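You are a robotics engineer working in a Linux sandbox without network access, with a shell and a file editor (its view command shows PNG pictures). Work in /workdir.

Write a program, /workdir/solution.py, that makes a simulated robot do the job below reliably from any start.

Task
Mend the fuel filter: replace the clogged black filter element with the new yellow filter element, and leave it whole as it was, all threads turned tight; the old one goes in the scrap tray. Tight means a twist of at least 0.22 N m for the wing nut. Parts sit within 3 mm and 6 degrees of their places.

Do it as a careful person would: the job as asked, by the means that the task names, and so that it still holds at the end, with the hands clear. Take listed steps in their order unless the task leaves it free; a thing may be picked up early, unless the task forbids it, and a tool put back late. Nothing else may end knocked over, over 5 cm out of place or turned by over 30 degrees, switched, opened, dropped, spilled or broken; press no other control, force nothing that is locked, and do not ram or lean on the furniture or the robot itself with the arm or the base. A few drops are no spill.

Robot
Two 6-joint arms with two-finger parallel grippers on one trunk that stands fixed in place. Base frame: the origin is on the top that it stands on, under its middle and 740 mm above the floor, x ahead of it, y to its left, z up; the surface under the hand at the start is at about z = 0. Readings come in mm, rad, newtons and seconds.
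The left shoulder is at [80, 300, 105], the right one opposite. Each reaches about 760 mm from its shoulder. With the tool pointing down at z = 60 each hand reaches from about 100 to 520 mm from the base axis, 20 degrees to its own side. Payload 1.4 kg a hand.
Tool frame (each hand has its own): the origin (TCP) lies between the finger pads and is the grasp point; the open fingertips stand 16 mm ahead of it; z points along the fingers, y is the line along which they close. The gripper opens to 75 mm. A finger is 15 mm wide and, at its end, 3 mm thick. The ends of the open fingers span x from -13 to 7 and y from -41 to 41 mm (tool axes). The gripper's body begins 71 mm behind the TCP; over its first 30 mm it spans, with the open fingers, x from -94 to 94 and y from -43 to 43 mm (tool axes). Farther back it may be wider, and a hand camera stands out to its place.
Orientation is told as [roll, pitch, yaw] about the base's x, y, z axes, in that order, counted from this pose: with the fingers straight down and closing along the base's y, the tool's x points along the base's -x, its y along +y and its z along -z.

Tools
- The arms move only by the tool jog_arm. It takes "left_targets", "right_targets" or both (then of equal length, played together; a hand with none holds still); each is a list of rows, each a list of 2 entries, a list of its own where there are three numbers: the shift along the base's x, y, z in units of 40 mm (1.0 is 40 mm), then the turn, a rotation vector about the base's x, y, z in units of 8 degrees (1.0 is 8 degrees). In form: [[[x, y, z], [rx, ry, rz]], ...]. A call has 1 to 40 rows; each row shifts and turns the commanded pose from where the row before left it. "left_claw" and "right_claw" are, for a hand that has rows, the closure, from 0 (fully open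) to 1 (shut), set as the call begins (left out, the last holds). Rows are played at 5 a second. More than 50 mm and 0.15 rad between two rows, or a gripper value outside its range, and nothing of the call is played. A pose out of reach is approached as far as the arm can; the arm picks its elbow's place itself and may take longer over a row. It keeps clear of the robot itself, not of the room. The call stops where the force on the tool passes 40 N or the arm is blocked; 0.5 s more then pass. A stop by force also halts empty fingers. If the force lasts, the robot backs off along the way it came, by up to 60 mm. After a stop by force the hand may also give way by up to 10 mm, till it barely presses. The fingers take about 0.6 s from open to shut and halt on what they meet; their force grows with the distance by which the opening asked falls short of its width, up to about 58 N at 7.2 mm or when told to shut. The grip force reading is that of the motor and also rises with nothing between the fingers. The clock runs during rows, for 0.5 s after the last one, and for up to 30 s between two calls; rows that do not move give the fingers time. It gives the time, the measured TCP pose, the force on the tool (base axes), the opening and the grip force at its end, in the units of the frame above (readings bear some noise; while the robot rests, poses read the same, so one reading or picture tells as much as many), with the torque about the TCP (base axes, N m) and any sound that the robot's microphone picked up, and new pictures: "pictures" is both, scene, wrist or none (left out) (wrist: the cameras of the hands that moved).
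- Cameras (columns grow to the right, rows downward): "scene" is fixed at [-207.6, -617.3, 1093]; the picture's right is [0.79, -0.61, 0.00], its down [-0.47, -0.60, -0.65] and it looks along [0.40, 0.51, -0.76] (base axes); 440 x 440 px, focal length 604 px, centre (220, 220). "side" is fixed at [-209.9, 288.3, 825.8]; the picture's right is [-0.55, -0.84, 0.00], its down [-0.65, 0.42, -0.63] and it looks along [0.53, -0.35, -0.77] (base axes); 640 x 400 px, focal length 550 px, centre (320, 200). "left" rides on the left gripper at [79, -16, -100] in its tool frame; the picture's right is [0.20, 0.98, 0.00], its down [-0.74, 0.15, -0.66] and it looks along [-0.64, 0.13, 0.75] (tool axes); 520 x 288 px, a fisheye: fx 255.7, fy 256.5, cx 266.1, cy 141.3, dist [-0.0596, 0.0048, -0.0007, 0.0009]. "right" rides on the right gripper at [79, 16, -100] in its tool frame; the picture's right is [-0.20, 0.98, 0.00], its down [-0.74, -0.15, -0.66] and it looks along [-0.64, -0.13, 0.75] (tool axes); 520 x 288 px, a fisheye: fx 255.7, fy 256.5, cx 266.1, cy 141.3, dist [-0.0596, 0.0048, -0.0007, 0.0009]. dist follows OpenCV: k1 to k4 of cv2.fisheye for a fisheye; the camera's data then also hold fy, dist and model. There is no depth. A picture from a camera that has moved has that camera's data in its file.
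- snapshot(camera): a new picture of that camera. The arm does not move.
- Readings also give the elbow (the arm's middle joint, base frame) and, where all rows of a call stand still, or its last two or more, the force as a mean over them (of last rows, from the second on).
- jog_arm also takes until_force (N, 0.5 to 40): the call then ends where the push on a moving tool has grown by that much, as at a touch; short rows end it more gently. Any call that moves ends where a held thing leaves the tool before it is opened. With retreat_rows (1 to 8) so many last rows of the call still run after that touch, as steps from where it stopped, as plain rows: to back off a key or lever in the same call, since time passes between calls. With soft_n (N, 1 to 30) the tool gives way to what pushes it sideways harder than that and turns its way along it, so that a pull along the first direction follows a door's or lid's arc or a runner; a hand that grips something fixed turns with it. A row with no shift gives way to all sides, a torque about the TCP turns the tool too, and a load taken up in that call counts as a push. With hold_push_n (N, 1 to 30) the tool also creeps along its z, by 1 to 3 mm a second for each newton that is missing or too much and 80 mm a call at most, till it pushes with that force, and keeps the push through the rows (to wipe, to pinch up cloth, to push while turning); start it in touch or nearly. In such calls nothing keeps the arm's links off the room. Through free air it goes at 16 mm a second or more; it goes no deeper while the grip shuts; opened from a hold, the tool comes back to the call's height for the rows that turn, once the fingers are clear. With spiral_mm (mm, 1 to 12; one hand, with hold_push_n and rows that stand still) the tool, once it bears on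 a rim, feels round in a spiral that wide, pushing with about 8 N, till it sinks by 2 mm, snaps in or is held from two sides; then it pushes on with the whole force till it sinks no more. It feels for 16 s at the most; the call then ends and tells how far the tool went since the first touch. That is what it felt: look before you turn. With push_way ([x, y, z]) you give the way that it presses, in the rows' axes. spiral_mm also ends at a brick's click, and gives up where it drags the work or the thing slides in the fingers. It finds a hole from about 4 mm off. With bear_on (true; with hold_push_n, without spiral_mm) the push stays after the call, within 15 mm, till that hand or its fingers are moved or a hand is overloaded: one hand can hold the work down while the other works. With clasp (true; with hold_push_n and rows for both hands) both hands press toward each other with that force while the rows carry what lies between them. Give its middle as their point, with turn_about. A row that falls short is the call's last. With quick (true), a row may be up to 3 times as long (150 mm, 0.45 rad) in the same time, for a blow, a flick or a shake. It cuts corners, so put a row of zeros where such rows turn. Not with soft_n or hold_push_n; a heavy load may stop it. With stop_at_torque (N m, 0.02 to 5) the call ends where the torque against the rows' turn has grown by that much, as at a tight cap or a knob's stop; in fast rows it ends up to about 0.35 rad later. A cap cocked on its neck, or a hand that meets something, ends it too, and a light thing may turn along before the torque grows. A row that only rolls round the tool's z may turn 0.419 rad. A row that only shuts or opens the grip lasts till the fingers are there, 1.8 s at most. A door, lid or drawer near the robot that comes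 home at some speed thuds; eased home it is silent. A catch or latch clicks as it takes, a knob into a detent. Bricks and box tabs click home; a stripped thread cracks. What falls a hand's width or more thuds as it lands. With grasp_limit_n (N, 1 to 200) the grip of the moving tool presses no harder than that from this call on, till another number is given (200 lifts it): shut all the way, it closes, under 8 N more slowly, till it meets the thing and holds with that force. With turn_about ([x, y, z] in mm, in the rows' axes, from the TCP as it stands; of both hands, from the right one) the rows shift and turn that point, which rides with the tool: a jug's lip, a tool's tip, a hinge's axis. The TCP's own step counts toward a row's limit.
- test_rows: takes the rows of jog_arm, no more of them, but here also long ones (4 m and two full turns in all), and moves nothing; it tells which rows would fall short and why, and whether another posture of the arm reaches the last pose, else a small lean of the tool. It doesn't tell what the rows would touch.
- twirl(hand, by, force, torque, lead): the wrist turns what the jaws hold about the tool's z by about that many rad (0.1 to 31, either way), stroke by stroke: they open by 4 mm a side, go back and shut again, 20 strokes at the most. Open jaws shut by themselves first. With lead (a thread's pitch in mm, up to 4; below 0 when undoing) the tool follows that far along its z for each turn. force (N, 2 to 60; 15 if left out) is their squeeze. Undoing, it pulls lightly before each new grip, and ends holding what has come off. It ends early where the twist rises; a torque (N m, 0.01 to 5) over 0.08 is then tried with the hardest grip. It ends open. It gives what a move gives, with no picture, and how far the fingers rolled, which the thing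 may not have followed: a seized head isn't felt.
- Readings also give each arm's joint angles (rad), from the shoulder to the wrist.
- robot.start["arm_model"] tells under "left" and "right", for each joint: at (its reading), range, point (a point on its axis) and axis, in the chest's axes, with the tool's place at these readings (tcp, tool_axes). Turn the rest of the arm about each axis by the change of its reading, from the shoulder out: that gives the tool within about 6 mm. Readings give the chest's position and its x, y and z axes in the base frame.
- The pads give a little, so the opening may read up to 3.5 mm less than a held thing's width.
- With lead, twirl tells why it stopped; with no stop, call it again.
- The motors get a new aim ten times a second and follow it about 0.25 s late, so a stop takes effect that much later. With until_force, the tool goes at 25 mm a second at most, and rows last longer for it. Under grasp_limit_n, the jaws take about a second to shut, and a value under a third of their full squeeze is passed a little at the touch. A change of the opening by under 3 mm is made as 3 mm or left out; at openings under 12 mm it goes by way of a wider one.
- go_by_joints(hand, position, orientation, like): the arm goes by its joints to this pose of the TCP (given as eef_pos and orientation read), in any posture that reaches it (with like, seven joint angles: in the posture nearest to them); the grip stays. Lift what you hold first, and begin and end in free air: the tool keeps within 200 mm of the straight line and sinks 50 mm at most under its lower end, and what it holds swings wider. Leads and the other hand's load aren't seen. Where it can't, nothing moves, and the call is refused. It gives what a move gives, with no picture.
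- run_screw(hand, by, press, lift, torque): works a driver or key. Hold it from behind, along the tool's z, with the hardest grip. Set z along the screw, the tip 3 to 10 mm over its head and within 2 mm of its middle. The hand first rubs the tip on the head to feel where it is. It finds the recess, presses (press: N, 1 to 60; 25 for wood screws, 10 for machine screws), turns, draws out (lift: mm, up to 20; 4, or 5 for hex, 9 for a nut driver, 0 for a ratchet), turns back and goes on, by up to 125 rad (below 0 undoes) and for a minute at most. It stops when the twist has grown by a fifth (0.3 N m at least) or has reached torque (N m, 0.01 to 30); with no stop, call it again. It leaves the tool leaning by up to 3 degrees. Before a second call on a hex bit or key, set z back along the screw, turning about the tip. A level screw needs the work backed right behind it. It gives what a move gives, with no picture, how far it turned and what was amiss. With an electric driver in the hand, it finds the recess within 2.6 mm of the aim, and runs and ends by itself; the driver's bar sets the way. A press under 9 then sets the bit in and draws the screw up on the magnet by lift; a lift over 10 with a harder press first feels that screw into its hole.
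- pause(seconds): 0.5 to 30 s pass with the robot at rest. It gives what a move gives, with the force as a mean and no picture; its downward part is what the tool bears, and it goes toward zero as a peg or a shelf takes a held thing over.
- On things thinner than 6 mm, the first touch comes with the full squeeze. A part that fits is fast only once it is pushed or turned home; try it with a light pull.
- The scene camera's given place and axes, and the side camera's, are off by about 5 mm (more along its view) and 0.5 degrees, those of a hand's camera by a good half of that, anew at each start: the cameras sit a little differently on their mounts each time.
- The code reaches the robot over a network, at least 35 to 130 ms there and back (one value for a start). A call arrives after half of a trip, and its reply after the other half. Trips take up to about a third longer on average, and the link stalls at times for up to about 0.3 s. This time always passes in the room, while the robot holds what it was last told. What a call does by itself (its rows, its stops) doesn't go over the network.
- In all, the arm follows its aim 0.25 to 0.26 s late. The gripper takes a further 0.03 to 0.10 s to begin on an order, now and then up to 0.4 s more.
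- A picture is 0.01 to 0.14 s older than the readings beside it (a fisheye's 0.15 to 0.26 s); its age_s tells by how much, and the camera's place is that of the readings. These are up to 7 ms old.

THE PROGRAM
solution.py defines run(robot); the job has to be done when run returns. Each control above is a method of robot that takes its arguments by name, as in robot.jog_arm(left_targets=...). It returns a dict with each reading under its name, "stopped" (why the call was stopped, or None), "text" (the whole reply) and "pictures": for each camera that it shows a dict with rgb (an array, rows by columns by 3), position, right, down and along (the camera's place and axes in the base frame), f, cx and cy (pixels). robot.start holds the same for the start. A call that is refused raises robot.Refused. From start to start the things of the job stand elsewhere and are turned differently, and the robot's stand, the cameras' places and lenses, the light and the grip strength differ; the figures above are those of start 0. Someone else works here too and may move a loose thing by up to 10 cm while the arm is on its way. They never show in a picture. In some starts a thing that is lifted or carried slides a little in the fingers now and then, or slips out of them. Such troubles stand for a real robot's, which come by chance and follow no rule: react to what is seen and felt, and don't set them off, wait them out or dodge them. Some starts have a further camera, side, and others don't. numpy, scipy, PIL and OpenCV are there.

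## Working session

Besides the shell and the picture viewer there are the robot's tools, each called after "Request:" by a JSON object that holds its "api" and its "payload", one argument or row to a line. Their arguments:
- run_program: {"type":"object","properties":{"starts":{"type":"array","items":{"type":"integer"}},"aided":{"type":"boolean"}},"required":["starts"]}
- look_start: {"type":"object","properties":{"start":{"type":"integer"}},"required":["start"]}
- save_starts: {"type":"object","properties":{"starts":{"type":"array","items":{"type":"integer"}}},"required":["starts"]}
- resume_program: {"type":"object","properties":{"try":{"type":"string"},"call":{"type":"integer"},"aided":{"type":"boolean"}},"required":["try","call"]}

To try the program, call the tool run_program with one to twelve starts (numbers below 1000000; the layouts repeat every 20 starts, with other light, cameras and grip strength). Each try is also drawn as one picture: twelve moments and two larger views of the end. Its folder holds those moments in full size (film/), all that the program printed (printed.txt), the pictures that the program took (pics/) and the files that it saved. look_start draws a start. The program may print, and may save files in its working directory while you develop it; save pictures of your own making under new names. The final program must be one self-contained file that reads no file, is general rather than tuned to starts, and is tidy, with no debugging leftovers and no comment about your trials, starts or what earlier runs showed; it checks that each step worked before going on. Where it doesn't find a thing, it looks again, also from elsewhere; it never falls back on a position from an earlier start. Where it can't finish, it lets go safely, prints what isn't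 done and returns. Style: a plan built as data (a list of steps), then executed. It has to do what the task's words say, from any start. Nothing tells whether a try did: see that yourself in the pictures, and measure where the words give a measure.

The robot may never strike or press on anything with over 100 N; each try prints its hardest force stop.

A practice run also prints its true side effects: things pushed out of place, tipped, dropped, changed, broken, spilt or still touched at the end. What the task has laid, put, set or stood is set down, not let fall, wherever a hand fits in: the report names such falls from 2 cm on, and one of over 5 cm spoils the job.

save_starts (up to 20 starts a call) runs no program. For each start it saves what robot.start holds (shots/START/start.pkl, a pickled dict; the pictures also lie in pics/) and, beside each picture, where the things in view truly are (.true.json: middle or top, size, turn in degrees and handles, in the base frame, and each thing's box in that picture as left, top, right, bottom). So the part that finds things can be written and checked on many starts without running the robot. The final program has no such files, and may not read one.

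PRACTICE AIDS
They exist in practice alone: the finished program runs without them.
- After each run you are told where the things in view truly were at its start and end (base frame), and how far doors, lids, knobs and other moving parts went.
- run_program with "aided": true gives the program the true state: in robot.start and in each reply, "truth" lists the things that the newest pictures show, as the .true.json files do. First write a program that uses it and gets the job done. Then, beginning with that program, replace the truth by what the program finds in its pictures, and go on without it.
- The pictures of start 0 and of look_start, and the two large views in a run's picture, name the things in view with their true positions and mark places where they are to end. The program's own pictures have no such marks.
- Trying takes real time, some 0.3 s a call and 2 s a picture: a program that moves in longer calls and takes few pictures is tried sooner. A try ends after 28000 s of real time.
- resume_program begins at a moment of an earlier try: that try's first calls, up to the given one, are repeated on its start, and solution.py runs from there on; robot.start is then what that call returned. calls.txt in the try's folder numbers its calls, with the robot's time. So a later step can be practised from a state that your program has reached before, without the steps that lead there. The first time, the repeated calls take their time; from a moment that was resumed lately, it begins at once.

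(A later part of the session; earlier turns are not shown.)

```bash
cd /workdir && sed -n 1,560p solution.py
```

```text
"""Replace the element of a fuel filter.

The filter is a stack on one stud: element, spring, lid, washer, wing nut. The parts are found by
fitting their outlines to the pictures. The filter's bolted base serves as the reference from which
each arm learns how far its hand truly is from where it is read. Lengths are in mm, angles in rad.
"""
from collections import namedtuple
from itertools import product
from typing import NamedTuple

import cv2
import numpy as np
from scipy.spatial import ConvexHull
from scipy.spatial.transform import Rotation

# ---------------------------------------------------------------------------------------- geometry

DEG = np.pi / 180
UP = np.array([0.0, 0.0, 1.0])
FINGERS_DOWN = np.diag([-1.0, 1.0, -1.0])
inv = np.linalg.inv
norm = np.linalg.norm


class Trouble(Exception):
    """A step could not be done."""


def turn(vector):
    return cv2.Rodrigues(np.asarray(vector, float))[0]


def turn_vector(matrix):
    return Rotation.from_matrix(matrix[:3, :3]).as_rotvec()


def frame(origin=(0, 0, 0), axes=None):
    pose = np.eye(4)
    pose[:3, 3] = origin
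    if axes is not None:
        pose[:3, :3] = axes
    return pose


def upright(origin, yaw=0.0):
    return frame(origin, turn(yaw * UP))


def carry(pose, points):
    return np.asarray(points, float) @ pose[:3, :3].T + pose[:3, 3]


def raised(pose, height):
    return frame(height * UP) @ pose


def motion(step, pivot):
    """The rigid motion that turns about pivot by step[3:] and shifts by step[:3]."""
    axes = turn(step[3:])
    return frame(pivot - axes @ pivot + step[:3], axes)


def step_between(a, b):
    """The shift and turn that take pose a to pose b."""
    return np.r_[b[:3, 3] - a[:3, 3], turn_vector(b[:3, :3] @ a[:3, :3].T)]


def wrapped(angle, period=2 * np.pi):
    return (angle + period / 2) % period - period / 2


def yaw_of(pose):
    return np.arctan2(pose[1, 0], pose[0, 0])


def tilt_of(pose):
    return np.arccos(np.clip(pose[2, 2], -1, 1))


def spread(*sigmas):
    return np.diag(np.square(np.maximum(sigmas, 1e-5)))


# ------------------------------------------------------------------------------------------ shapes

def segment(a, b, count):
    """Points along a straight edge, and their tangents."""
    a, b = np.asarray(a, float), np.asarray(b, float)
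    share = (np.arange(count) + 0.5) / count
    return a + np.outer(share, b - a), np.tile((b - a) / norm(b - a), (count, 1))


class Lathe:
    """A solid of revolution, given by its (radius, height) profile from the bottom up."""

    def __init__(self, profile, rings=(), plain=()):
        self.profile = np.array(profile, float)
        self.rings = []
        for radius, z in [p for i, p in enumerate(profile) if i not in plain] + list(rings):
            a = np.linspace(0, 2 * np.pi, 72 if radius > 18 else 36 if radius > 7 else 20, endpoint=False)
            self.rings.append((np.c_[radius * np.cos(a), radius * np.sin(a), 0 * a + z],
                               np.c_[-np.sin(a), np.cos(a), 0 * a]))

    def edges(self, eye):
        found = list(self.rings)
        for (r0, z0), (r1, z1) in zip(self.profile[:-1], self.profile[1:]):
            if z1 - z0 < 3:
                continue
            cosine = (r0 + (r1 - r0) * (eye[2] - z0) / (z1 - z0)) / max(norm(eye[:2]), 1e-6)
            for side in (-1, 1) if abs(cosine) < 1 else ():
                a = np.arctan2(eye[1], eye[0]) + side * np.arccos(cosine)
                out = np.array([np.cos(a), np.sin(a)])
                found.append(segment([*r0 * out, z0], [*r1 * out, z1], int(2 + (z1 - z0) / 3)))
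        return found

    def hides(self, points, eye, skin=0.12):
        ray = eye - points
        rise = np.where(abs(ray[:, 2]) < 1e-6, 1e-6, ray[:, 2])
        hidden = np.zeros(len(points), bool)
        for (r0, z0), (r1, z1) in zip(self.profile[:-1], self.profile[1:]):
            if z1 - z0 < 2 * skin:
                continue
            ends = (np.array([[z0 + 0.01], [z1 - 0.01]]) - points[:, 2]) / rise
            first, last = np.maximum(ends.min(0), 0), np.minimum(ends.max(0), 1)
            slope = (r1 - r0) / (z1 - z0)
            radius, growth = r0 - skin + slope * (points[:, 2] - z0), slope * rise
            a = (ray[:, :2] ** 2).sum(1) - growth ** 2
            b = (points * ray)[:, :2].sum(1) - radius * growth
            c = (points[:, :2] ** 2).sum(1) - radius ** 2
            t = np.stack([first, last, np.clip(-b / np.maximum(a, 1e-9), first, last)])
            hidden |= (first < last) & ((a * t * t + 2 * b * t + c).min(0) < 0)
        return hidden


class Hull:
    """A convex solid; lines names the edges that show, as (corner, corner, number of points)."""

    def __init__(self, corners, lines=()):
        self.faces = np.unique(ConvexHull(corners).equations.round(6), axis=0)
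        self.lines = [segment(corners[i], corners[j], count) for i, j, count in lines]

    def edges(self, eye):
        return self.lines

    def hides(self, points, eye, skin=0.1):
        outside = points @ self.faces[:, :3].T + self.faces[:, 3] + skin
        rate = (eye - points) @ self.faces[:, :3].T
        t = -outside / np.where(abs(rate) < 1e-9, 1e-9, rate)
        return np.where(rate < 0, t, 0).max(1).clip(0) < np.where(rate >= 0, t, 1).min(1).clip(None, 1)


class Lines:
    """Edges that hide nothing."""

    def __init__(self, lines):
        self.lines = lines

    def edges(self, eye):
        return self.lines

    def hides(self, points, eye):
        return np.zeros(len(points), bool)


class Placed:
    """A whole shape at a pose, as one solid of a larger shape."""

    def __init__(self, shape, pose):
        self.shape, self.pose, self.back = shape, pose, inv(pose)

    def edges(self, eye):
        return [(carry(self.pose, points), tangents @ self.pose[:3, :3].T)
                for solid in self.shape for points, tangents in solid.edges(carry(self.back, eye))]

    def hides(self, points, eye):
        return np.any([solid.hides(carry(self.back, points), carry(self.back, eye)) for solid in self.shape], 0)


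def all_edges(shape, eye=1e5 * UP):
    return [np.vstack(a) for a in zip(*[edge for solid in shape for edge in solid.edges(eye)])]


def visible_edges(shape, eye):
    points, tangents = all_edges(shape, eye)
    seen = ~np.any([solid.hides(points, eye) for solid in shape], axis=0)
    return points[seen], tangents[seen]


def box(low, high):
    return Hull([(x, y, z) for x in (low[0], high[0]) for y in (low[1], high[1]) for z in (low[2], high[2])])


def prism(outline, z0, z1, count, with_foot=False):
    n = len(outline)
    lines = [(k + i, k + (i + 1) % n, count) for k in ((0, n) if with_foot else (n,)) for i in range(n)]
    return Hull([(*p, z) for z in (z0, z1) for p in outline], lines)


def hexagon(x, y, radius):
    return [(x + radius * np.cos(a), y + radius * np.sin(a)) for a in np.arange(6) * np.pi / 3]


def finger_outline(opening, eye):
    """The fingers' outline, in the tool frame, as the hand's own camera sees it."""
    corners = np.array([(6.6, 0.1, 16), (7.15, 0.95, -20), (6.6, 2.83, 16), (6.85, 7.5, -11),
                        (6.87, 25.7, -55), (-6.8, 0.1, 16), (-53, 2.15, -40)])
    lines = []
    for side in (-1, 1):
        at = (corners + [0, opening / 2, 0]) * [1, side, 1]
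        inner = [(0, 5, 5), (5, 6, 16)] if side * eye[1] < opening / 2 else [(0, 1, 12)]
        lines += [segment(at[i], at[j], n) for i, j, n in [(0, 2, 4), (2, 3, 12), (3, 4, 16)] + inner]
    return [Lines(lines)]


def finger_bodies(opening):
    """What the fingers hide, with a small margin."""
    tip = [(x, y, 17) for x in (-7.5, 7.5) for y in (-0.7, 3.8)]
    knee = [(x, y, -11) for x in (-31, 7.5) for y in (-0.3, 8.5)]
    root = [(x, y, -75) for x in (-84, 7.5) for y in (0, 35)]
    return [Hull((np.array(piece) + [0, opening / 2, 0]) * [1, side, 1])
            for side in (-1, 1) for piece in (tip + knee, knee + root)]


def wing(side):
    outline = [(8.3, 3.3), (13, 3), (21.1, 14), (18.7, 19.5), (16.3, 20.6), (11.5, 19.5), (8.3, 13.5)]
    corners = [(side * x, y, z) for y in (-1.87, 1.87) for x, z in outline]
    return Hull(corners, [(k + i, k + i + 1, n) for k in (0, 7) for i, n in enumerate((2, 9, 3, 3, 3, 4))])


def square(half, z, count):
    """The straight parts of a level square with round corners."""
    side = [(half, -48, 0), (half, 48, 0)]
    return Lines([segment(*carry(upright(z * UP, k * np.pi / 2), side), count) for k in range(4)])


CORNERS = ((1, 1), (-1, 1), (-1, -1), (1, -1))
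STUD_TOP = 122.0
PITCH = 1.25
TRAY_FLOOR = 4.0
BASE = ([prism([(59.8 * a, 49.8 * b) for a, b in CORNERS], 0, 9.8, 30, with_foot=True)]
        + [prism(hexagon(48.4 * a, 38.6 * b, 7.15), 9.8, 15.4, 2) for a, b in CORNERS]
        + [Lathe([(32.75, 9.8), (32.75, 44)], rings=[(29, 44)]),
           Lathe([(3.9, 44), (3.9, STUD_TOP)], plain=[0])]
        + [box((30 * side, -10, 15), (46 * side, 10, 35)) for side in (-1, 1)]
        + [box((46 * side, -6, 19), (60 * side, 6, 31)) for side in (-1, 1)])


class Kind(NamedTuple):
    """What is known of a thing beforehand."""
    shape: list                 # solids that stand on z = 0
    radius: float
    height: float
    period: float = 0           # the turn after which it looks the same; 0 if it is round
    paint: tuple = None         # a coloured band: radius, from height, to height, range of hues or None for grey
    seat: float = 0             # the height of its foot in the whole filter
    bore: float = 0             # the height in it where the stud enters its hole
    width: float = 0            # between the fingers
    hold: float = 0             # how far over its foot the fingertips take it
    waist: tuple = None         # the width and the height in it by which it is taken when it has toppled
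    topples: tuple = ()         # the tilts at which it can lie
    tilt: float = 0             # of a lying thing: its tilt
    rest: object = np.eye(4)    # of a lying thing: the pose of its upright shape within this one


OLD, NEW, SPRING, LID, WASHER, NUT = "old element", "new element", "spring", "lid", "washer", "wing nut"
TRAY, FILTER = "scrap tray", "filter"
ELEMENT = Kind([Lathe([(27, 0), (27, 2.9), (26.2, 2.9), (26.2, 47.1), (27, 47.1), (27, 50)],
                      rings=[(5.3, 50)], plain=[2, 3])], 27, 50,
               seat=18, width=54, hold=30, waist=(54, 25), topples=(90 * DEG,))
KINDS = {
    OLD: ELEMENT,
    NEW: ELEMENT._replace(paint=(27, 8, 42, (25, 65))),
    SPRING: Kind([Lathe([(8.2, 0.8), (8.2, 15.2)], rings=[(6, 15.2)])], 9, 16, seat=68, width=17.5, hold=4),
    LID: Kind([Lathe([(34, 0), (34, 3.7), (32.6, 3.7), (32.6, 34.7), (27.1, 44), (12.5, 45.1), (12.5, 57)],
                     rings=[(5, 57)], plain=[2])], 34, 57,
              seat=44, bore=42, width=24.8, hold=47, waist=(66, 27), topples=(137 * DEG, 92 * DEG)),
    WASHER: Kind([Lathe([(11.2, 0), (11.2, 8)], rings=[(4.9, 8)])], 11.5, 8, seat=101, width=22.4, hold=2.5),
    NUT: Kind([Lathe([(8.75, 0), (8.75, 12.4)], rings=[(5.1, 12.4)]), wing(1), wing(-1)], 20.5, 21,
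              period=np.pi, paint=(8, 3, 11, (25, 65)), seat=109.2, width=18, hold=3),
    TRAY: Kind([square(59, 30, 30), square(56.5, 2, 15)], 80, 30, period=np.pi / 2, paint=(25, 20, 30, None)),
}
KINDS[FILTER] = Kind(BASE + [Placed(KINDS[name].shape, frame(KINDS[name].seat * UP)) for name in (LID, WASHER)],
                     78, 130, period=np.pi, paint=(33, 15, 38, (-25, 26)))


def resting_height(name):
    """Where a part comes to rest when it is put on the stud: the nut stops at the start of the thread."""
    return 116.6 if name == NUT else KINDS[name].seat


def lying(kind, tilt):
    """A toppled part as a kind of its own. Its waist is over the origin, and its top points along -x."""
    width, height = kind.waist
    rest = frame(axes=turn([0, -tilt, 0])) @ upright(-height * UP, np.pi / 2)
    points = carry(rest, all_edges(kind.shape)[0])
    low, high = points[:, 2].min(), points[:, 2].max()
    rest = raised(rest, -low)
    return kind._replace(shape=[Placed(kind.shape, rest)], radius=norm(points[:, :2], axis=1).max(), height=high - low,
                         period=np.pi if 2 * height == kind.height else 2 * np.pi,
                         width=width, hold=-low, tilt=tilt, rest=rest)


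# ------------------------------------------------------------------------------------------ vision

Fit = namedtuple("Fit", "pose step information score count")


class View:
    """One picture with the pose of its camera. screens lists the (shape, pose) of what blocks it."""

    def __init__(self, picture, pose=None, screens=()):
        self.lens = picture
        self.pose = self.given_pose(picture) if pose is None else pose
        self.screens = list(screens)
        self.anchored = False
        self.rgb = cv2.GaussianBlur(picture["rgb"].astype(np.float32), (0, 0), 0.6)
        self.rgb *= 190 / max(np.percentile(self.rgb, 95), 60)
        self.slopes = [cv2.Scharr(self.rgb, -1, *order) / 32 for order in ((1, 0), (0, 1))]
        self.focal = np.array([picture["f"], picture.get("fy", picture["f"])])
        self.centre = np.array([picture["cx"], picture["cy"]]) - 0.5
        self.fisheye = picture.get("model") == "fisheye"

    @staticmethod
    def given_pose(picture):
        u, _, v = np.linalg.svd(np.array([picture["right"], picture["down"], picture["along"]]).T)
        return frame(picture["position"], u @ v)

    def pixels(self, points):
        p = (points - self.pose[:3, 3]) @ self.pose[:3, :3]
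        if self.fisheye:
            off_axis = np.maximum(np.hypot(p[..., 0], p[..., 1]), 1e-9)
            angle = np.arctan2(off_axis, p[..., 2])
            scale = angle * np.polyval([*self.lens["dist"][::-1], 1], angle ** 2) / off_axis
        else:
            scale = 1 / np.maximum(p[..., 2], 1)
        return self.centre + self.focal * p[..., :2] * scale[..., None]

    def contains(self, pixels):
        size = np.array(self.rgb.shape[1::-1])
        inside = ((pixels > 2) & (pixels < size - 3)).all(-1)
        return inside & (norm(pixels - self.centre, axis=-1) < 0.97 * self.focal[0]) if self.fisheye else inside

    def screened(self, points, screens=()):
        hidden = np.zeros(len(points), bool)
        for shape, pose in [*self.screens, *screens]:
            back = inv(pose)
            local, eye = carry(back, points), carry(back, self.pose[:3, 3])
            for solid in shape:
                hidden |= solid.hides(local, eye)
        return hidden

    @staticmethod
    def sample(image, pixels, method=cv2.INTER_LINEAR):
        return cv2.remap(image, np.clip(pixels, -9, 2000).astype(np.float32), None, method)

    def outline(self, shape, pose, screens=()):
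        """The edge points of a shape that the camera can see: in space, in pixels, and their normals."""
        points, tangents = visible_edges(shape, carry(inv(pose), self.pose[:3, 3]))
        points, tangents = carry(pose, points), tangents @ pose[:3, :3].T
        pixels = self.pixels(points)
        along = self.pixels(points + 0.1 * tangents) - pixels
        normals = along[:, ::-1] * [-1, 1] / (norm(along, axis=1, keepdims=True) + 1e-9)
        seen = self.contains(pixels) & ~self.screened(points, screens)
        return points[seen], pixels[seen], normals[seen]

    def contrast(self, pixels, normals, method=cv2.INTER_LINEAR):
        """How strong an edge with each point's normal is at that point's trial pixels."""
        gx, gy = (self.sample(s, pixels, method) for s in self.slopes)
        nx, ny = normals[:, None, :1], normals[:, None, 1:]
        across = np.sqrt(np.square(gx * nx + gy * ny).mean(-1))
        along = np.sqrt(np.square(gy * nx - gx * ny).mean(-1))
        return across, along

    def nearest_edges(self, pixels, normals, reach):
        """For each point, the distance along its normal to the likeliest edge, and a weight."""
        offsets = np.arange(-reach - 0.5, reach + 0.51, 0.5)
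        g, along = self.contrast(pixels[:, None] + normals[:, None] * offsets[:, None], normals, cv2.INTER_CUBIC)
        peak = (g[:, 1:-1] >= g[:, :-2]) & (g[:, 1:-1] > g[:, 2:]) & (g > 1.3 * along)[:, 1:-1]
        best = (np.sqrt(g[:, 1:-1]) * peak * np.exp(-0.72 * (offsets[1:-1] / reach) ** 2)).argmax(1)
        rows = np.arange(len(pixels))
        a, b, c = (g[rows, best + k] for k in range(3))
        found = peak[rows, best]
        fine = found * 0.25 * (a - c) / np.minimum(a - 2 * b + c, -1e-6)
        return offsets[best + 1] + fine, found * b * b / (b * b + 9)

    def level_edges(self, grid):
        """The edges on a level grid of points in space, as complex numbers of twice their direction."""
        pixels = self.pixels(grid)
        flat = self.sample(self.rgb, pixels)
        slope = (cv2.Scharr(flat, -1, 1, 0) + 1j * cv2.Scharr(flat, -1, 0, 1)) / 32
        pixel_step = np.sqrt(sum(np.square(np.gradient(pixels, axis=k)).sum(-1) for k in (0, 1)) / 2)
        field = (slope ** 2).mean(-1) / ((abs(slope) ** 2).mean(-1) + 16 * np.clip(pixel_step, 0.5, 1.5) ** 2)
        coarse = grid[::3, ::3]
        blocked = self.screened(coarse.reshape(-1, 3)).reshape(coarse.shape[:2]).astype(np.uint8)
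        blocked = cv2.resize(cv2.dilate(blocked, None), grid.shape[1::-1], interpolation=cv2.INTER_NEAREST)
        return (field * self.contains(pixels) * (1 - blocked)).astype(np.complex64)

    def clutter(self, centre, radius):
        """The share of a disc on the table that shows edges."""
        grid = level_grid(centre, radius, 1.0)
        return (abs(self.level_edges(grid)) > 0.6)[norm(grid - centre, axis=-1) < radius].mean()

    def level_votes(self, shape, grid, yaws):
        """How well a shape's level edges fit, for each yaw and each point of a level grid."""
        cell = grid[0, 1, 0] - grid[0, 0, 0]
        points, tangents = visible_edges(shape, 1e5 * UP)
        level = abs(tangents[:, 2]) < 0.1
        places, ways = (a[level, 0] + 1j * a[level, 1] for a in (points / cell, tangents))
        heights = np.round(points[level, 2])
        half = int(abs(places).max()) + 1
        votes = np.zeros((len(yaws), *grid.shape[:2]), np.float32)
        for z in np.unique(heights):
            field = self.level_edges(grid + z * UP)
            for vote, spin in zip(votes, np.exp(1j * np.asarray(yaws))):
                at = np.round(places[heights == z] * spin) + half * (1 + 1j)
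                kernel = np.zeros((2 * half + 1, 2 * half + 1), np.complex64)
                np.add.at(kernel, (at.imag.astype(int), at.real.astype(int)), -(ways[heights == z] * spin) ** 2)
                vote += cv2.filter2D(field.real, -1, kernel.real) + cv2.filter2D(field.imag, -1, kernel.imag)
        return votes / len(places)

    def outline_votes(self, shape, grid, yaws):
        """The same by a shape's whole outline, which is worked out anew for each tile of the grid."""
        votes = np.zeros((len(yaws), *grid.shape[:2]), np.float32)
        size = int(55 / (grid[0, 1, 0] - grid[0, 0, 0]))
        for tile in product([slice(k, k + size) for k in range(0, len(grid), size)], repeat=2):
            places = grid[tile].reshape(-1, 3)
            middle = places.mean(0)
            for vote, yaw in zip(votes, yaws if self.contains(self.pixels(middle)) else ()):
                points, _, normals = (a[::3] for a in self.outline(shape, upright(middle, yaw)))
                if len(points):
                    across, along = np.square(self.contrast(self.pixels(points[:, None] + places - middle), normals))
                    vote[tile].flat = ((across - along) / (across + along + 16)).sum(0)
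        return votes

    def hue_share(self, paint, pose):
        """The share of a painted band round a thing that shows its hue; None if it is hidden."""
        radius, low, high, hues = paint
        eye = carry(inv(pose), self.pose[:3, 3])
        a, z = np.meshgrid(np.arctan2(eye[1], eye[0]) + np.linspace(-1, 1, 15), np.linspace(low, high, 5))
        points = carry(pose, np.c_[radius * np.cos(a.ravel()), radius * np.sin(a.ravel()), z.ravel()])
        pixels = self.pixels(points)
        seen = self.contains(pixels) & ~self.screened(points)
        if seen.mean() < 0.3:
            return None
        hue, saturation, _ = cv2.cvtColor(self.sample(self.rgb, pixels[seen, None]), cv2.COLOR_RGB2HSV).T
        if hues is None:
            return (saturation < 0.33).mean()
        return (((hue - hues[0]) % 360 < hues[1] - hues[0]) & (saturation > 0.43)).mean()

    def refine(self, shape, pose, prior, pivot, screens, step, reaches):
        stiffness = inv(prior)
        for reach in reaches:
            points, pixels, normals = self.outline(shape, motion(step, pivot) @ pose, screens)
            if len(points) < 12:
                return Fit(pose, np.zeros(6), np.zeros((6, 6)), 0.0, 0)
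            gap, weight = self.nearest_edges(pixels, normals, reach)
            pull = np.stack([((self.pixels(points + 0.01 * e) - pixels) * normals).sum(1) * 100
                             for e in np.eye(3)], 1)
            slope = np.c_[pull, np.cross(points - pivot - step[:3], pull)]
            change = np.zeros(6)
            for _ in range(4):
                trust = 2 * weight / (1 + ((gap - slope @ change) / max(0.35, reach / 5)) ** 2)
                information = slope.T @ (slope * trust[:, None])
                change = np.linalg.solve(information + stiffness, slope.T @ (trust * gap) - stiffness @ step)
            step = step + change
        score = (weight * np.exp(-2 * (gap - slope @ change) ** 2)).mean()
        return Fit(motion(step, pivot) @ pose, step, information, score, len(points))

    def fit(self, shape, pose, prior, pivot=None, screens=(), tries=3):
        """Fit a shape to the picture, starting from a pose whose error has the covariance prior."""
        pivot = pose[:3, 3] if pivot is None else pivot
        points, pixels, normals = self.outline(shape, pose, screens)
        if len(points) < 12:
            return Fit(pose, np.zeros(6), np.zeros((6, 6)), 0.0, 0)
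        middle = points.mean(0)
        pull = (self.pixels(middle + np.eye(3)) - self.pixels(middle)).T
        slope = np.c_[pull, np.cross(middle - pivot, pull)]
        blur = slope @ prior @ slope.T + 0.05 * np.eye(2)
        span = int(min(3.5 * np.sqrt(blur.diagonal().max()), 40))
        grid = np.mgrid[-span:span + 1, -span:span + 1].reshape(2, -1).T
        rarity = (grid @ inv(blur) * grid).sum(1)
        grid, rarity = grid[rarity < 13], rarity[rarity < 13]
        few = slice(None, None, 1 + len(points) // 200)
        across, along = self.contrast(pixels[few, None] + grid, normals[few])
        edge = np.maximum(across - along, 0)
        merit = (edge / (edge + 4)).mean(0) - 0.003 * rarity
        fits = []
        while len(fits) < tries and merit.max() > 0:
            shift = grid[merit.argmax()]
            merit[(norm(grid - shift, axis=1) < 4) | (merit < 0.75 * merit.max())] = 0
            start = prior @ slope.T @ inv(blur) @ shift
            reaches = (6, 5, 4, 3, 3, 2, 2, 1.5, 1.5) if span > 12 else (3, 2, 2, 1.5, 1.5)
            fits.append(self.refine(shape, pose, prior, pivot, screens, start, reaches))
        if not fits:
            return Fit(pose, np.zeros(6), np.zeros((6, 6)), 0.0, len(points))
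        return max(fits, key=lambda f: f.score - 0.003 * f.step @ inv(prior) @ f.step)

    def match(self, kind, pose, prior):
        """Fit a thing; a wrong colour spoils the score."""
        fit = self.fit(kind.shape, pose, prior)
        share = kind.paint and self.hue_share(kind.paint, fit.pose @ kind.rest)
        return fit if share is None or share > 0.25 else fit._replace(score=0.0)


def level_grid(centre, span, cell):
    steps = np.arange(-span, span + cell / 2, cell)
    return np.stack(np.meshgrid(steps + centre[0], steps + centre[1], [0.0]), -1)[:, :, 0]


def search(views, kind, centre, span, odds_on=None, slack=4):
    """Where a thing rests on the table, by several views that agree within slack mm. odds_on tells for a grid
    how likely each place is. Returns the weight of the evidence, and the pose or None if it is not seen."""
    coarseness = 1.6 if kind.tilt else 1.0
    cell = coarseness * (2.0 if kind.radius > 25 else 1.25)
    grid = level_grid(centre, span, cell)
    yaws = np.arange(0, kind.period or 0.01, min(coarseness * 6 / kind.radius, 0.4))
    window = np.ones((2 * round(slack / cell) + 1,) * 2)
    poll = View.outline_votes if kind.tilt else View.level_votes
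    votes = sum(np.array([cv2.dilate(v, window) + 0.2 * v for v in poll(view, kind.shape, grid, yaws)]).clip(0) ** 2
                for view in views)
    odds = odds_on(grid) if odds_on else np.ones(grid.shape[:2])
    merit = votes.max(0) * odds
    whole = len(visible_edges(kind.shape, np.array([400.0, 300.0, 500.0]))[0])
    best, most = None, 0.08
    for _ in range(5):
        row, column = np.unravel_index(merit.argmax(), merit.shape)
        guess = upright(grid[row, column], yaws[votes[:, row, column].argmax()])
        merit[norm(grid - guess[:3, 3], axis=-1) < kind.radius + 8] = 0
        fits = [view.match(kind, guess, spread(slack, slack, 1, 0, 0, 4 / kind.radius)) for view in views]
        weights = np.array([max(fit.score - 0.35, 0.0) * min(fit.count / whole, 1) ** 2 for fit in fits])
        weights *= odds[row, column]
        if weights.sum() > most:
            places = np.array([fit.pose[:3, 3] for fit in fits])
            middle = fits[(norm(places - places[:, None], axis=-1) @ weights).argmin()].pose
            best, most = upright(middle[:3, 3] * [1, 1, 0], yaw_of(middle)), weights.sum()
    return most, best

# --------------------------------------------------------------------------------------------- arm

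FULL_OPENING = 75.0
ELBOW, WRIST = 2, 3
FINGERTIP = np.array([0.0, 0.0, 16.0])
HAND_WEIGHT_AT = np.array([-40.0, 0.0, -110.0])
LEANS = np.arange(0.05, 0.71, 0.05)


def hand_pose(tips, yaw, lean=0.0):
    """The tool pose with the fingertips at tips, facing yaw, the fingers leaning ahead by lean."""
    axes = turn(yaw * UP) @ turn([0, -lean, 0]) @ FINGERS_DOWN
    return frame(np.asarray(tips, float) - axes @ FINGERTIP, axes)


class Arm:
    """One arm, moved in true poses. It keeps a running estimate of the errors of its readings:
    joint zeros (6), sag under weight (4), the pose of its foot (6) and of its fingers (6)."""

    def __init__(self, robot, side):
        self.robot, self.side = robot, side
        model = robot.start["arm_model"][side]
        self.used = [i for i, axis in enumerate(model["axis"]) if any(axis)]
```

```bash
cd /workdir && sed -n 560,1120p solution.py
```

```text
        self.used = [i for i, axis in enumerate(model["axis"]) if any(axis)]
        self.zero, self.limits, self.points, self.axes = (
            np.array(model[key], float)[self.used] for key in ("at", "range", "point", "axis"))
        self.axes /= norm(self.axes, axis=1, keepdims=True)
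        self.chest = frame(robot.start["chest position"], np.transpose(robot.start["chest axes"]))
        self.tool = frame(model["tcp"], Rotation.from_matrix(np.transpose(model["tool_axes"])).as_matrix())
        self.foot = carry(self.chest, self.points[0]) * [1, 1, 0]
        self.errors = np.r_[np.zeros(6), np.array([0.35, 0.85, 1, 1]) * DEG, np.zeros(12)]
        self.doubt = spread(*np.array([0.5, 0.8, 0.8, 3, 1.5, 2.5, 0.4, 0.3, 2, 2]) * DEG,
                            8, 6, 4, 0.8 * DEG, 0.8 * DEG, 1 * DEG, 0.4, 0.4, 1, *[0.2 * DEG] * 3)
        self.reply = self.joints = self.read = self.opening = self.gripped = None
        self.felt = []
        self.take_in(robot.start)
        self.aim = self.read
        self.mount = inv(self.read) @ View.given_pose(robot.start["pictures"][side])

    def take_in(self, reply):
        self.reply = reply
        self.joints = np.array(self.reading("joint angles"))[self.used]
        axes = Rotation.from_euler("xyz", self.reading("orientation")).as_matrix() @ FINGERS_DOWN
        self.read = frame(self.reading("eef_pos"), axes)
        self.opening = self.reading("gripper_width")

    def reading(self, name):
        return self.reply[f"{self.side}_{name}"]

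    def forward(self, joints):
        """The tool pose as it is read at these joint angles, and its Jacobian."""
        pose, points, axes = self.chest, [], []
        for point, axis, angle in zip(self.points, self.axes, joints - self.zero):
            points.append(carry(pose, point))
            axes.append(pose[:3, :3] @ axis)
            pose = pose @ motion(np.r_[0, 0, 0, axis * angle], point)
        pose = pose @ self.tool
        return pose, np.c_[np.cross(axes, pose[:3, 3] - points), axes].T

    def truly(self, joints):
        """The true tool pose at these joint angles, and its Jacobian by the errors."""
        pose, slope = self.forward(joints)
        load = -(slope[:3].T + np.cross(slope[3:].T, pose[:3, :3] @ HAND_WEIGHT_AT))[1:5, 2] / 300
        e = self.errors
        pose, slope = self.forward(joints + e[:6] + np.r_[0, e[6:10] * load, 0])
        pose = motion(e[10:16], self.foot) @ pose @ frame(e[16:19], turn(e[19:]))
        by_foot = np.eye(6)
        by_foot[:3, 3:] = np.cross(np.eye(3), pose[:3, 3] - self.foot).T
        return pose, np.c_[slope, slope[:, 1:5] * load, by_foot, np.kron(np.eye(2), pose[:3, :3])]

    @property
    def pose(self):
        return self.truly(self.joints)[0] @ inv(self.forward(self.joints)[0]) @ self.read

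    @property
    def goal(self):
        """The true pose that the arm is pulling toward."""
        pose = self.pose
        return motion(step_between(self.read, self.aim), pose[:3, 3]) @ pose

    @property
    def lag(self):
        """How far the hand is above where it is pulled toward."""
        return self.read[2, 3] - self.aim[2, 3]

    @property
    def stance(self):
        """The fingertips, yaw and lean of the goal."""
        goal = self.goal
        bearing = self.bearing(goal[:3, 3])
        return carry(goal, FINGERTIP), bearing + wrapped(yaw_of(goal) + np.pi - bearing), np.arcsin(-goal[2, 0])

    @property
    def slanted(self):
        return abs(self.stance[2]) > 0.6

    def bearing(self, point):
        return np.arctan2(point[1] - self.foot[1], point[0] - self.foot[0])

    def solve(self, pose, joints=None):
        """The joint angles for a true pose, or None."""
        if joints is None:
            bearing = self.bearing(pose[:3, 3])
            roll = wrapped(yaw_of(pose) + np.pi - bearing)
            joints = np.array([bearing * self.axes[0, 2], 0.3, 1.5, 1.2, np.pi / 2, roll * self.axes[5, 2]])
        for _ in range(15):
            now, slope = self.truly(joints)
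            miss = step_between(now, pose)
            if norm(miss * [1, 1, 1, 200, 200, 200]) < 0.03:
                return wrapped(joints)
            change = np.linalg.lstsq(slope[:, :6], miss, rcond=None)[0]
            joints = joints + change / max(1, abs(change).max() / 0.5)
        return None

    def reaches(self, pose, margin=0.03):
        joints = self.solve(pose)
        return (joints is not None and joints[ELBOW] > 0.54 + 2 * margin
                and (joints > self.limits[:, 0] + margin).all() and (joints < self.limits[:, 1] - margin).all())

    @staticmethod
    def rows(steps):
        return [[(step[:3] / 40).tolist(), (step[3:] / (8 * DEG)).tolist()] for step in steps]

    def comes_down_to(self, tips, yaw, lean, height):
        """Whether the hand can come down to a stance from that far above, clear of the trunk and the other arm."""
        way = np.linspace(np.r_[self.stance], np.r_[tips + height * UP, yaw, lean], 4)[1:]
        poses = [*filter(self.reaches, (hand_pose(w[:3], *w[3:]) for w in way)), hand_pose(tips, yaw, lean)]
        aims = [self.aim, *map(self.aim_for, poses)]
        rows = self.rows(map(step_between, aims, aims[1:]))
        answer = self.robot.test_rows(**{f"{self.side}_targets": rows})
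        short_rows = answer.get(f"{self.side} hand would fall short", "").split("(")[0]
        return not any(str(row) in short_rows for row in (len(rows) - 1, len(rows)))

    def least_lean(self, tips, yaw, wanted=0.0):
        """The lean nearest to the wanted one with which the hand gets there, or None."""
        leans = [wanted] + sorted(LEANS, key=lambda lean: abs(lean - wanted))
        return next((lean for lean in leans if self.reaches(hand_pose(tips, yaw, lean))), None)

    def jog(self, steps, opening=None, **options):
        """Play steps (shift in mm, turn in rad). Returns whether they all ran as given."""
        if opening is not None:
            options[f"{self.side}_claw"] = float(np.clip(1 - opening / FULL_OPENING, 0, 1))
        for first in range(0, len(steps), 40):
            batch = np.array(steps[first:first + 40], float)
            self.take_in(self.robot.jog_arm(**{f"{self.side}_targets": self.rows(batch)}, **options))
            for step in batch:
                self.aim = motion(step, self.aim[:3, 3]) @ self.aim
            cut_short = self.reply["stopped"] or "out of reach" in self.reply["text"]
            if cut_short or "hold_push_n" in options or "soft_n" in options:
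                self.aim = self.read
            if self.gripped and self.opening < self.gripped - 4:
                self.gripped = None
                raise Trouble("a part slipped out of the fingers")
            if cut_short:
                return False
        return True

    def aim_for(self, pose):
        """The pose to command for a true one. Where the wrist would be at its end, the hand tips outward a little."""
        outward = turn(self.bearing(pose[:3, 3]) * UP) @ [0, -1, 0]
        for _ in range(25):
            joints = self.solve(pose)
            excess = 0.035 if joints is None else joints[WRIST] - self.limits[WRIST, 1] + 0.015
            if excess < 0.004:
                return self.forward(joints)[0]
            pose = motion(np.r_[0, 0, 0, 0.6 * excess * outward], carry(pose, FINGERTIP)) @ pose
        raise Trouble(f"the {self.side} hand does not reach {pose[:3, 3].round()}")

    def move(self, *poses, pace=20.0, swing=0.12, rest=1, start=None, **options):
        """Go through true poses on straight lines, by at most pace mm and swing rad a row."""
        steps, last = [], self.aim if start is None else self.aim_for(start)
        for aim in map(self.aim_for, poses):
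            step = step_between(last, aim)
            count = int(max(norm(step[:3]) / pace, norm(step[3:]) / swing)) + 1
            steps += [step / count] * count
            last = aim
        return self.jog(steps + [np.zeros(6)] * rest, **options)

    def lift(self, height, pace=5.0, **options):
        """Go straight up, or down."""
        goal = self.goal
        heights = np.linspace(0, height, 2 + int(abs(height) / 25))[1:]
        return self.move(*[raised(goal, h) for h in heights], pace=pace, start=goal, **options)

    def lower(self, depth, pace=5.0):
        """Go straight down in short stages, so that the soft arm is never wound up against anything.
        Returns whether it got there; where the hand is held up, it eases off."""
        at_first, stages = min(self.lag, 1.5), int(depth / 8) + 1
        for _ in range(stages):
            if not self.lift(-depth / stages, pace):
                return False
            if self.lag - at_first > 8:
                self.lift(self.lag - at_first - 4)
                return False
        return True

    def nudge(self, shift=(0, 0, 0), size=3.0, bob=1.0):
        """A small, exact shift. It ends in a shrinking circle, which frees the joints from their friction."""
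        share = np.arange(12) / 12
        circle = np.r_[(1 - share) * np.exp(6j * np.pi * share), 0, 0]
        offsets = np.c_[size * circle.real, size * circle.imag, bob * circle.real] + shift
        return self.jog(np.c_[np.diff(offsets, axis=0, prepend=0), np.zeros_like(offsets)])

    def settle(self, pose):
        """Work off what the soft joints have left between the hand and a pose."""
        self.nudge()
        self.aim = self.read
        miss = step_between(self.pose, pose)[:3]
        if norm(miss) > 7:
            raise Trouble(f"something is in the way of the {self.side} hand")
        for tolerance in (0.7, 1.2):
            if norm(miss) > tolerance:
                self.nudge(miss)
                miss = step_between(self.pose, pose)[:3]

    def grip(self, force):
        self.jog(np.zeros((2, 6)), opening=0, grasp_limit_n=force)

    def open(self, opening):
        self.gripped = None
        self.jog(np.zeros((2, 6)), opening=opening, grasp_limit_n=200)

    def look(self):
        """A picture from the hand's camera, taken at rest."""
        self.jog(np.zeros((1, 6)), pictures="wrist")
        pose = self.pose
        return View(self.reply["pictures"][self.side], pose @ self.mount, [(finger_bodies(self.opening), pose)])

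    def find_fingers(self, view, prior):
        """Correct the camera's place on the hand by the fingers' outline. Returns the doubt left."""
        own = View(view.lens, self.mount)
        fit = own.fit(finger_outline(self.opening, self.mount[:3, 3]), np.eye(4), prior, self.mount[:3, 3])
        if fit.score < 0.5:
            return prior
        self.mount = inv(fit.pose) @ self.mount
        return inv(inv(prior) + fit.information)

    def find_self(self, view, shape, pose, screens=()):
        """Correct a view's pose by a fixed shape that it shows, and learn from that."""
        hand, slope = self.pose, self.truly(self.joints)[1]
        play = (slope[:, :6] @ spread(*np.array([0.09, 0.04, 0.04, 0.06, 0.08, 0.1]) * DEG) @ slope[:, :6].T
                + spread(0.2, 0.2, 0.2, *[0.05 * DEG] * 3))
        prior = slope @ self.doubt @ slope.T + play
        fit = view.fit(shape, pose, prior, hand[:3, 3], screens)
        if fit.score < 0.3 or fit.count < 40:
            return fit
        correction = inv(motion(fit.step, hand[:3, 3]))
        view.pose = correction @ view.pose
        view.screens = [(body, correction @ at) for body, at in view.screens]
        gain = self.doubt @ slope.T @ inv(prior)
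        for _ in range(1 if norm(fit.step[3:]) < DEG else 2):
            self.errors = self.errors + gain @ step_between(self.pose, correction @ hand)
        self.doubt = self.doubt - gain @ (prior - inv(inv(prior) + fit.information)) @ gain.T
        return fit

    def doubt_landmark(self, point, shift, yaw):
        """Allow for the error in the place and turn of what the arm will take its bearings from."""
        slope = np.zeros((len(self.errors), 3))
        slope[10:12, :2] = np.eye(2)
        slope[10:16, 2] = np.r_[np.cross(UP, self.foot - point), UP]
        self.doubt = self.doubt + slope @ spread(shift, shift, yaw) @ slope.T

    def learn_height(self, rise):
        """Take in that a touch has shown the hand to be higher than thought by rise."""
        slope = self.truly(self.joints)[1][2]
        gain = self.doubt @ slope / (slope @ self.doubt @ slope + 0.5 ** 2)
        self.errors = self.errors + gain * rise
        self.doubt = self.doubt - np.outer(gain, slope @ self.doubt)
        self.felt.append(carry(self.pose, FINGERTIP))


# ------------------------------------------------------------------------------------------- bench

MAP_SPAN, MAP_CELL = 420, 2
HAND_BODY = ([(x, y, -71) for x in np.linspace(-94, 94, 14) for y in np.linspace(-48, 48, 8)]
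             + [(x, y, z) for x, z in ((100, -92), (115, -92), (-94, -101)) for y in np.linspace(-45, 45, 7)]
             + list(product((-45, 45), np.linspace(-45, 45, 7), range(-230, -100, 15))))
LINE_OF_SIGHT = np.linspace(FINGERTIP, (79, 0, -100), 20)


def hand_points(opening):
    """Points all over a hand, in the tool frame."""
    fingers = [(x, side * (opening / 2 + y), z) for side in (-1, 1)
               for z, back, thick in ((16, -7, 3), (3, -18, 5), (-11, -30, 8), (-25, -42, 13), (-40, -53, 20),
                                      (-55, -66, 26))
               for x in np.linspace(back, 7, 5) for y in (0, thick)]
    return np.array(fingers + HAND_BODY)


class Bench:
    """What is known of the filter and of the things round it."""

    def __init__(self, feet):
        self.robot_parts = [(np.zeros(3), 45, 70)] + [(foot, 55, 140) for foot in feet]
        self.base = None
        self.stack = [OLD, SPRING, LID, WASHER, NUT]
        self.kinds = dict(KINDS)
        self.at = {}
        self.shunned = []
        self.busy = None

    @property
    def stud(self):
        return self.base[:3, 3]

    def place_filter(self, base):
        self.base = base
        self.at.update({name: raised(base, KINDS[name].seat) for name in self.stack})

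    def on_stud(self, point):
        return norm((point - self.stud)[:2]) < 10

    def in_tray(self, point):
        return TRAY in self.at and abs(carry(inv(self.at[TRAY]), point)[:2]).max() < 52

    def ground(self, point):
        """The place under a point where a thing would stand."""
        return np.r_[point[:2], TRAY_FLOOR * self.in_tray(point)]

    def landmark(self):
        """The filter's base with what is known to sit exactly on it."""
        exact = [name for name in self.stack if name != NUT and not norm(self.at[name][:2, 3] - self.stud[:2])]
        return BASE + [Placed(KINDS[name].shape, frame(KINDS[name].seat * UP)) for name in exact]

    def screens(self, but=None):
        return [(BASE, self.base)] + [(self.kinds[name].shape, pose) for name, pose in self.at.items() if name != but]

    def posts(self, but=()):
        """Everything as upright cylinders: (centre, radius, top)."""
        own = [(self.stud, radius, top) for radius, top in ((50, 10), (34, 44), (5, STUD_TOP))]
        own += [(carry(self.base, (46 * a, 36 * b, 0)), 20, 16) for a, b in CORNERS]
        own += [(carry(self.base, (46 * a, 0, 0)), 16, 35) for a in (-1, 1)]
        things = [(pose[:3, 3], self.kinds[name].radius, pose[2, 3] + self.kinds[name].height)
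                  for name, pose in self.at.items() if name not in but]
        return self.robot_parts + own + things

    def overlap(self, points, margin, but=()):
        """By how much these points have to rise to clear everything by margin."""
        rise = 0.0
        for centre, radius, top in self.posts(but):
            over = norm(points[:, :2] - centre[:2], axis=1) < radius + margin
            rise = max(rise, (top + margin - points[over, 2]).max(initial=0))
        return rise

    def map_table(self, views):
        """Note where the table is bare: there at least one view shows no edges. The new element counts as gone."""
        grid = level_grid(self.stud, MAP_SPAN, MAP_CELL)
        edges = (abs(view.level_edges(grid)) for view in views)
        self.busy = np.min([cv2.blur(np.float32((e > 0.5) | (e == 0)), (11, 11)) for e in edges], 0)
        self.busy[norm(grid - self.at[NEW][:3, 3], axis=-1) < 50] = 0

    def busy_at(self, points, cells=1):
        """The share of the table round each point that showed edges at first."""
        index = ((points - self.stud)[..., :2] + MAP_SPAN) / MAP_CELL
        columns, rows = np.moveaxis(index.round().astype(int).clip(0, len(self.busy) - 1), -1, 0)
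        return cv2.blur(self.busy, (cells, cells))[rows, columns]

    def has_room(self, points, name, foot, gap):
        """Whether a hand, given by its points, is clear of everything else while it is at a part."""
        if self.on_stud(foot):
            return True
        low_and_wide = points[(points[:, 2] < 60) & (norm(points - foot, axis=1) > 100) & (points[:, 0] > 150)]
        return not (self.overlap(points, gap, [name] + [TRAY] * int(self.in_tray(foot)))
                    or (self.busy_at(low_and_wide) > 0.1).any())

    def odds(self, name, grid):
        """How likely a thing is to be at each place of a grid: not within other things,
        and a small part rather where the table was bare."""
        odds = np.ones(grid.shape[:2])
        if KINDS[name].radius < 25:
            odds[self.busy_at(grid) > 0.05] = 0.3
        for centre, radius, _ in self.posts([name, TRAY]):
            odds[norm(grid[..., :2] - centre[:2], axis=-1) < radius + 4] = 0
        return odds

    def free_spots(self, name):
        """Places on bare table where a part can wait, best first: near the filter, with room all round,
        not close under the robot, away from the tray."""
        spots = level_grid(self.stud, 330, 15).reshape(-1, 3)
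        busy = self.busy_at(spots, 31)
        circles = [post[:2] for post in self.posts([name])] + [(spot, 45) for spot in self.shunned]
        gap = np.min([norm(spots[:, :2] - c[:2], axis=1) - r for c, r in circles], 0) - KINDS[name].radius
        from_robot = np.min([norm(spots - centre, axis=1) for centre, _, _ in self.robot_parts], 0)
        away, to_tray = spots - self.stud, self.at[TRAY][:3, 3] - self.stud
        cost = (0.7 * norm(away, axis=1) + 500 * busy + 1000 * self.busy_at(spots, 81) + 5 * (45 - gap).clip(0)
                + away[:, 0].clip(50) + 2 * (away @ to_tray / norm(to_tray)).clip(0) + 2 * (215 - from_robot).clip(0))
        open_beyond = (away[:, 0] < 20) | (self.busy_at(spots + (55, 0, 0), 41) < 0.06)
        fit = (gap > 18) & (busy < 0.15) & (from_robot > 125) & (spots[:, 0] > 110) & (away[:, 0] < 110) & open_beyond
        return [spots[i] for i in np.argsort(cost) if fit[i]]


# --------------------------------------------------------------------------------------------- job

SEEN = 0.32
GLIMPSED = 0.21
CLEARLY_SEEN = 0.37
BEYOND_DOUBT = 0.5
SQUEEZE = 30
HARDEST = 200
TWISTS = (0, 0.4, -0.4, 0.8, -0.8, 1.2, -1.2, 1.6, -1.6, 1.85, -1.85)
SLANTS = [sign * lean for lean in (0.85, 0.78, 0.7, 0.62, 0.5, 0.38, 0.26, 0.15, 0.05) for sign in (-1, 1)]
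VIEWPOINTS = ((-100, 155, 0), (-55, 150, 0), (0, 165, 0), (0, 144, 1.4), (0, 144, -1.4), (0, 144, 0))
TIGHT = 0.42
NUT_GAPE, NUT_LEAN = 58, 0.05
Site = namedtuple("Site", "foot yaw", defaults=[None])
Stance = namedtuple("Stance", "arm tips yaw")
Hold = namedtuple("Hold", "arm lean twists")
CRUISE = 75
OVER_STUD = STUD_TOP + 13


class Job:
    """The steps of the repair, and the skills that they share."""

    def __init__(self, robot):
        self.robot = robot
        self.arms = [Arm(robot, side) for side in ("left", "right")]
        self.bench = Bench([arm.foot for arm in self.arms])
        self.kinds = self.bench.kinds
        self.cameras = {name: np.zeros(3) for name in ("scene", "side") if name in robot.start["pictures"]}
        self.ready, self.views, self.mishaps = [], [], []
        self.most_lean = np.pi
        self.arm = self.heading_for = self.held = self.lost = self.grasp = self.first_grasp = None

    # ---- looking

    def fixed_views(self):
        views = {}
        for name, shift in self.cameras.items():
            picture = self.robot.snapshot(camera=name)["pictures"][name]
            views[name] = View(picture, frame(shift) @ View.given_pose(picture))
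        return views

    def look(self):
        """A view from the working hand. It corrects the hand's pose and that of the part in it."""
        arm, bench = self.arm, self.bench
        view = arm.look()
        screens = bench.screens()[1:]
        if self.held:
            self.check_grasp(view)
            view.screens.append((KINDS[self.held].shape, arm.pose @ self.grasp))
        if norm((arm.pose[:3, 3] - bench.stud)[:2]) < 130 and arm.pose[2, 3] > 60:
            fit = arm.find_self(view, bench.landmark(), bench.base, screens)
            view.anchored = fit.score >= 0.3
        return view

    def take_bearings(self, arm):
        """View the filter from several sides, from which the arm learns its own errors."""
        stud, views = self.bench.stud, []
        bearing = arm.bearing(stud)
        if not arm.reaches(hand_pose(stud + 160 * UP, bearing, 0.55)):
            return
        self.use(arm)
        over = upright(stud, bearing)
        self.travel(carry(over, (-100, 0, 155)), bearing, 0.05)
        prior = spread(3, 3, 3, *[0.3 * DEG] * 3)
        for opening in (75, 25, 55):
            arm.open(opening)
            prior = arm.find_fingers(arm.look(), prior)
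        for ahead, height, twist in VIEWPOINTS:
            tips = carry(over, (ahead, 0, height))
            lean = arm.least_lean(tips, bearing + twist, 0.05)
            if lean is not None and (ahead or views):
                self.travel(tips, bearing + twist, lean)
                view = self.look()
                if view.anchored:
                    views.append(view)
        if len(views) >= 3:
            self.ready.insert(0, arm)
            self.views += views

    def check_grasp(self, view):
        """See whether the held part has moved in the fingers."""
        kind, hand = KINDS[self.held], self.arm.pose
        axes = np.kron(np.eye(2), turn(self.arm.stance[1] * UP))
        near, far = (view.fit(kind.shape, hand @ self.first_grasp, axes @ spread(*s) @ axes.T, carry(hand, FINGERTIP))
                     for s in ((0.9, 0.5, 0.5, 0.005, 0.02, 0.1), (1.2, 0.5, 4, 0.005, kind.height / 700, 0.1)))
        points = visible_edges(kind.shape, carry(inv(near.pose), view.pose[:3, 3]))[0]
        apart = norm(view.pixels(carry(near.pose, points)) - view.pixels(carry(far.pose, points)), axis=1).mean()
        fit = far if far.score > near.score + 0.08 and apart > 2.2 else near
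        if fit.score > max(0.25, far.score - 0.1):
            self.grasp = inv(hand) @ fit.pose
            if fit is far:
                self.first_grasp = self.grasp

    def sight(self, name, slack, rise=1.0, enough=None):
        """Look for a thing within a few mm of where it is thought to be. Returns whether it is there."""
        kind, bench, view = self.kinds[name], self.bench, self.look()
        prior = spread(slack, slack, rise, 0.005, 0.005, 0.1) + self.arm.slanted * spread(0, 0, 2.5, 0.02, 0.02, 0)
        fits = [view.fit(kind.shape, bench.at[name] @ upright((0, 0, 0), yaw), prior, screens=bench.screens(name))
                for yaw in (np.arange(-3, 4) * 0.17 if name == NUT else [0])]
        fit = max(fits, key=lambda f: f.score)
        seen = fit.score > (enough or (GLIMPSED if norm(fit.step[:2]) < 4 and kind.radius < 25 else SEEN))
        if seen:
            bench.at[name] = upright(fit.pose[:3, 3], yaw_of(fit.pose))
        return seen

    def sits_on_stud(self, name, enough):
        """Look whether a part has come to rest on top of the stack."""
        bench = self.bench
        bench.at[name][:3, 3] = bench.stud + resting_height(name) * UP
        seen = self.sight(name, 0.7, 1.5, enough) and bench.at[name][2, 3] > resting_height(name) - 3
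        if seen:
            bench.stack.append(name)
        return seen

    def locate(self, name, views, centre, span):
        """Search pictures for a thing that stands or lies within span of centre. Returns whether it was found."""
        bench, found = self.bench, []
        for kind in [KINDS[name]] + [lying(KINDS[name], tilt) for tilt in KINDS[name].topples]:
            found.append((*search(views, kind, centre, span, lambda grid: bench.odds(name, grid)), kind))
            if found[-1][0] > BEYOND_DOUBT:
                break
        _, pose, kind = max(found, key=lambda result: result[0])
        if pose is not None:
            bench.at[name] = pose if name == TRAY else upright(bench.ground(pose[:3, 3]), yaw_of(pose))
            self.kinds[name] = kind
        return pose is not None

    def look_round(self, centre):
        """Views to all sides from high over the table, as near to centre as the hand easily gets."""
        arm, views = self.arm, []
        distance = np.clip(norm((centre - arm.foot)[:2]) - 50, 220, 350)
        tips = carry(upright(arm.foot, arm.bearing(centre)), (distance, 0, 140))
        tips[0] = np.clip(tips[0], 180, self.bench.stud[0] + 90)
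        for twist in (-1.9, -0.95, 0, 0.95, 1.9):
            lean = arm.least_lean(tips, arm.bearing(tips) + twist)
            if lean is not None:
                self.travel(tips, arm.bearing(tips) + twist, lean)
                views.append(self.look())
        return views

    def find_again(self, name):
        """Search for a thing that is not where it was: near there first, then farther and with every camera."""
        bench, views = self.bench, []
        centre = bench.at.get(name, bench.base)[:3, 3]
        arms = [self.arm] if self.held else sorted(self.ready, key=lambda arm: norm(arm.foot - centre))
        for span, shifts in ((150, [(0, 0, 0)]), (350, [(60, 130, 0), (60, -130, 0)])):
            for arm in arms:
                self.use(arm)
                for shift in shifts:
                    views += self.look_round(centre + shift)
                if self.locate(name, views + list(self.fixed_views().values()), centre, span):
                    return
        raise Trouble(f"the {name} is nowhere to be seen")

    # ---- moving

    def extent(self, pose, opening):
        """Points on the hand and on what it holds."""
        points = hand_points(opening)
        if self.held:
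            kind, disc = KINDS[self.held], level_grid((0, 0), 36, 6).reshape(-1, 3)
            part = np.vstack([disc[norm(disc, axis=1) < kind.radius + 3], all_edges(kind.shape)[0][::4]])
            points = np.vstack([points, carry(self.grasp, part)])
        return carry(pose, points)

    def route(self, end, opening):
        """Poses from the hand's goal to a stance, passing over whatever stands between."""
        start = np.r_[self.arm.stance]
        count = int(max(norm((end - start)[:2]) / 18, abs(end - start)[3:].max() / 0.11)) + 2
        way = np.linspace(start, end, count)
        way[1:-1, 2] = min(start[2], end[2])
        floor = CRUISE if norm((end - start)[:2]) > 30 else 0
        for w in way:
            points = self.extent(hand_pose(w[:3], *w[3:]), opening)
            w[2] += max(self.bench.overlap(points, 10), floor - points[:, 2].min())
        way[:, 2] = np.minimum(np.maximum.accumulate(way[:, 2]), np.maximum.accumulate(way[::-1, 2])[::-1])
        way[:, 2] = cv2.dilate(way[:, 2].copy(), np.ones((3, 1))).ravel()
        return [hand_pose(w[:3], *w[3:]) for w in [*way, end]]

    def travel(self, tips, yaw, lean, opening=None):
        """Take the hand to a stance. Where the robot's own body is in the way, it goes round in front."""
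        arm, widest = self.arm, max(self.arm.opening, opening or 0)
        self.heading_for = Stance(arm, tips, yaw)
        for detour in (0, 40, 80):
            stances = [np.r_[tips, yaw, lean]]
            if detour:
                stances[:0] = [s + (detour, 0, 10, 0, 0) for s in (np.r_[arm.stance], stances[0]) if s[0] < 200]
            for stance in stances:
                *way, end = self.route(stance, widest)
                depth = np.clip(CRUISE - self.lowest_at(end), 0, way[-1][2, 3] - end[2, 3])
                whole = arm.move(*way, raised(end, depth), opening=opening)
                if arm.reply["stopped"]:
```

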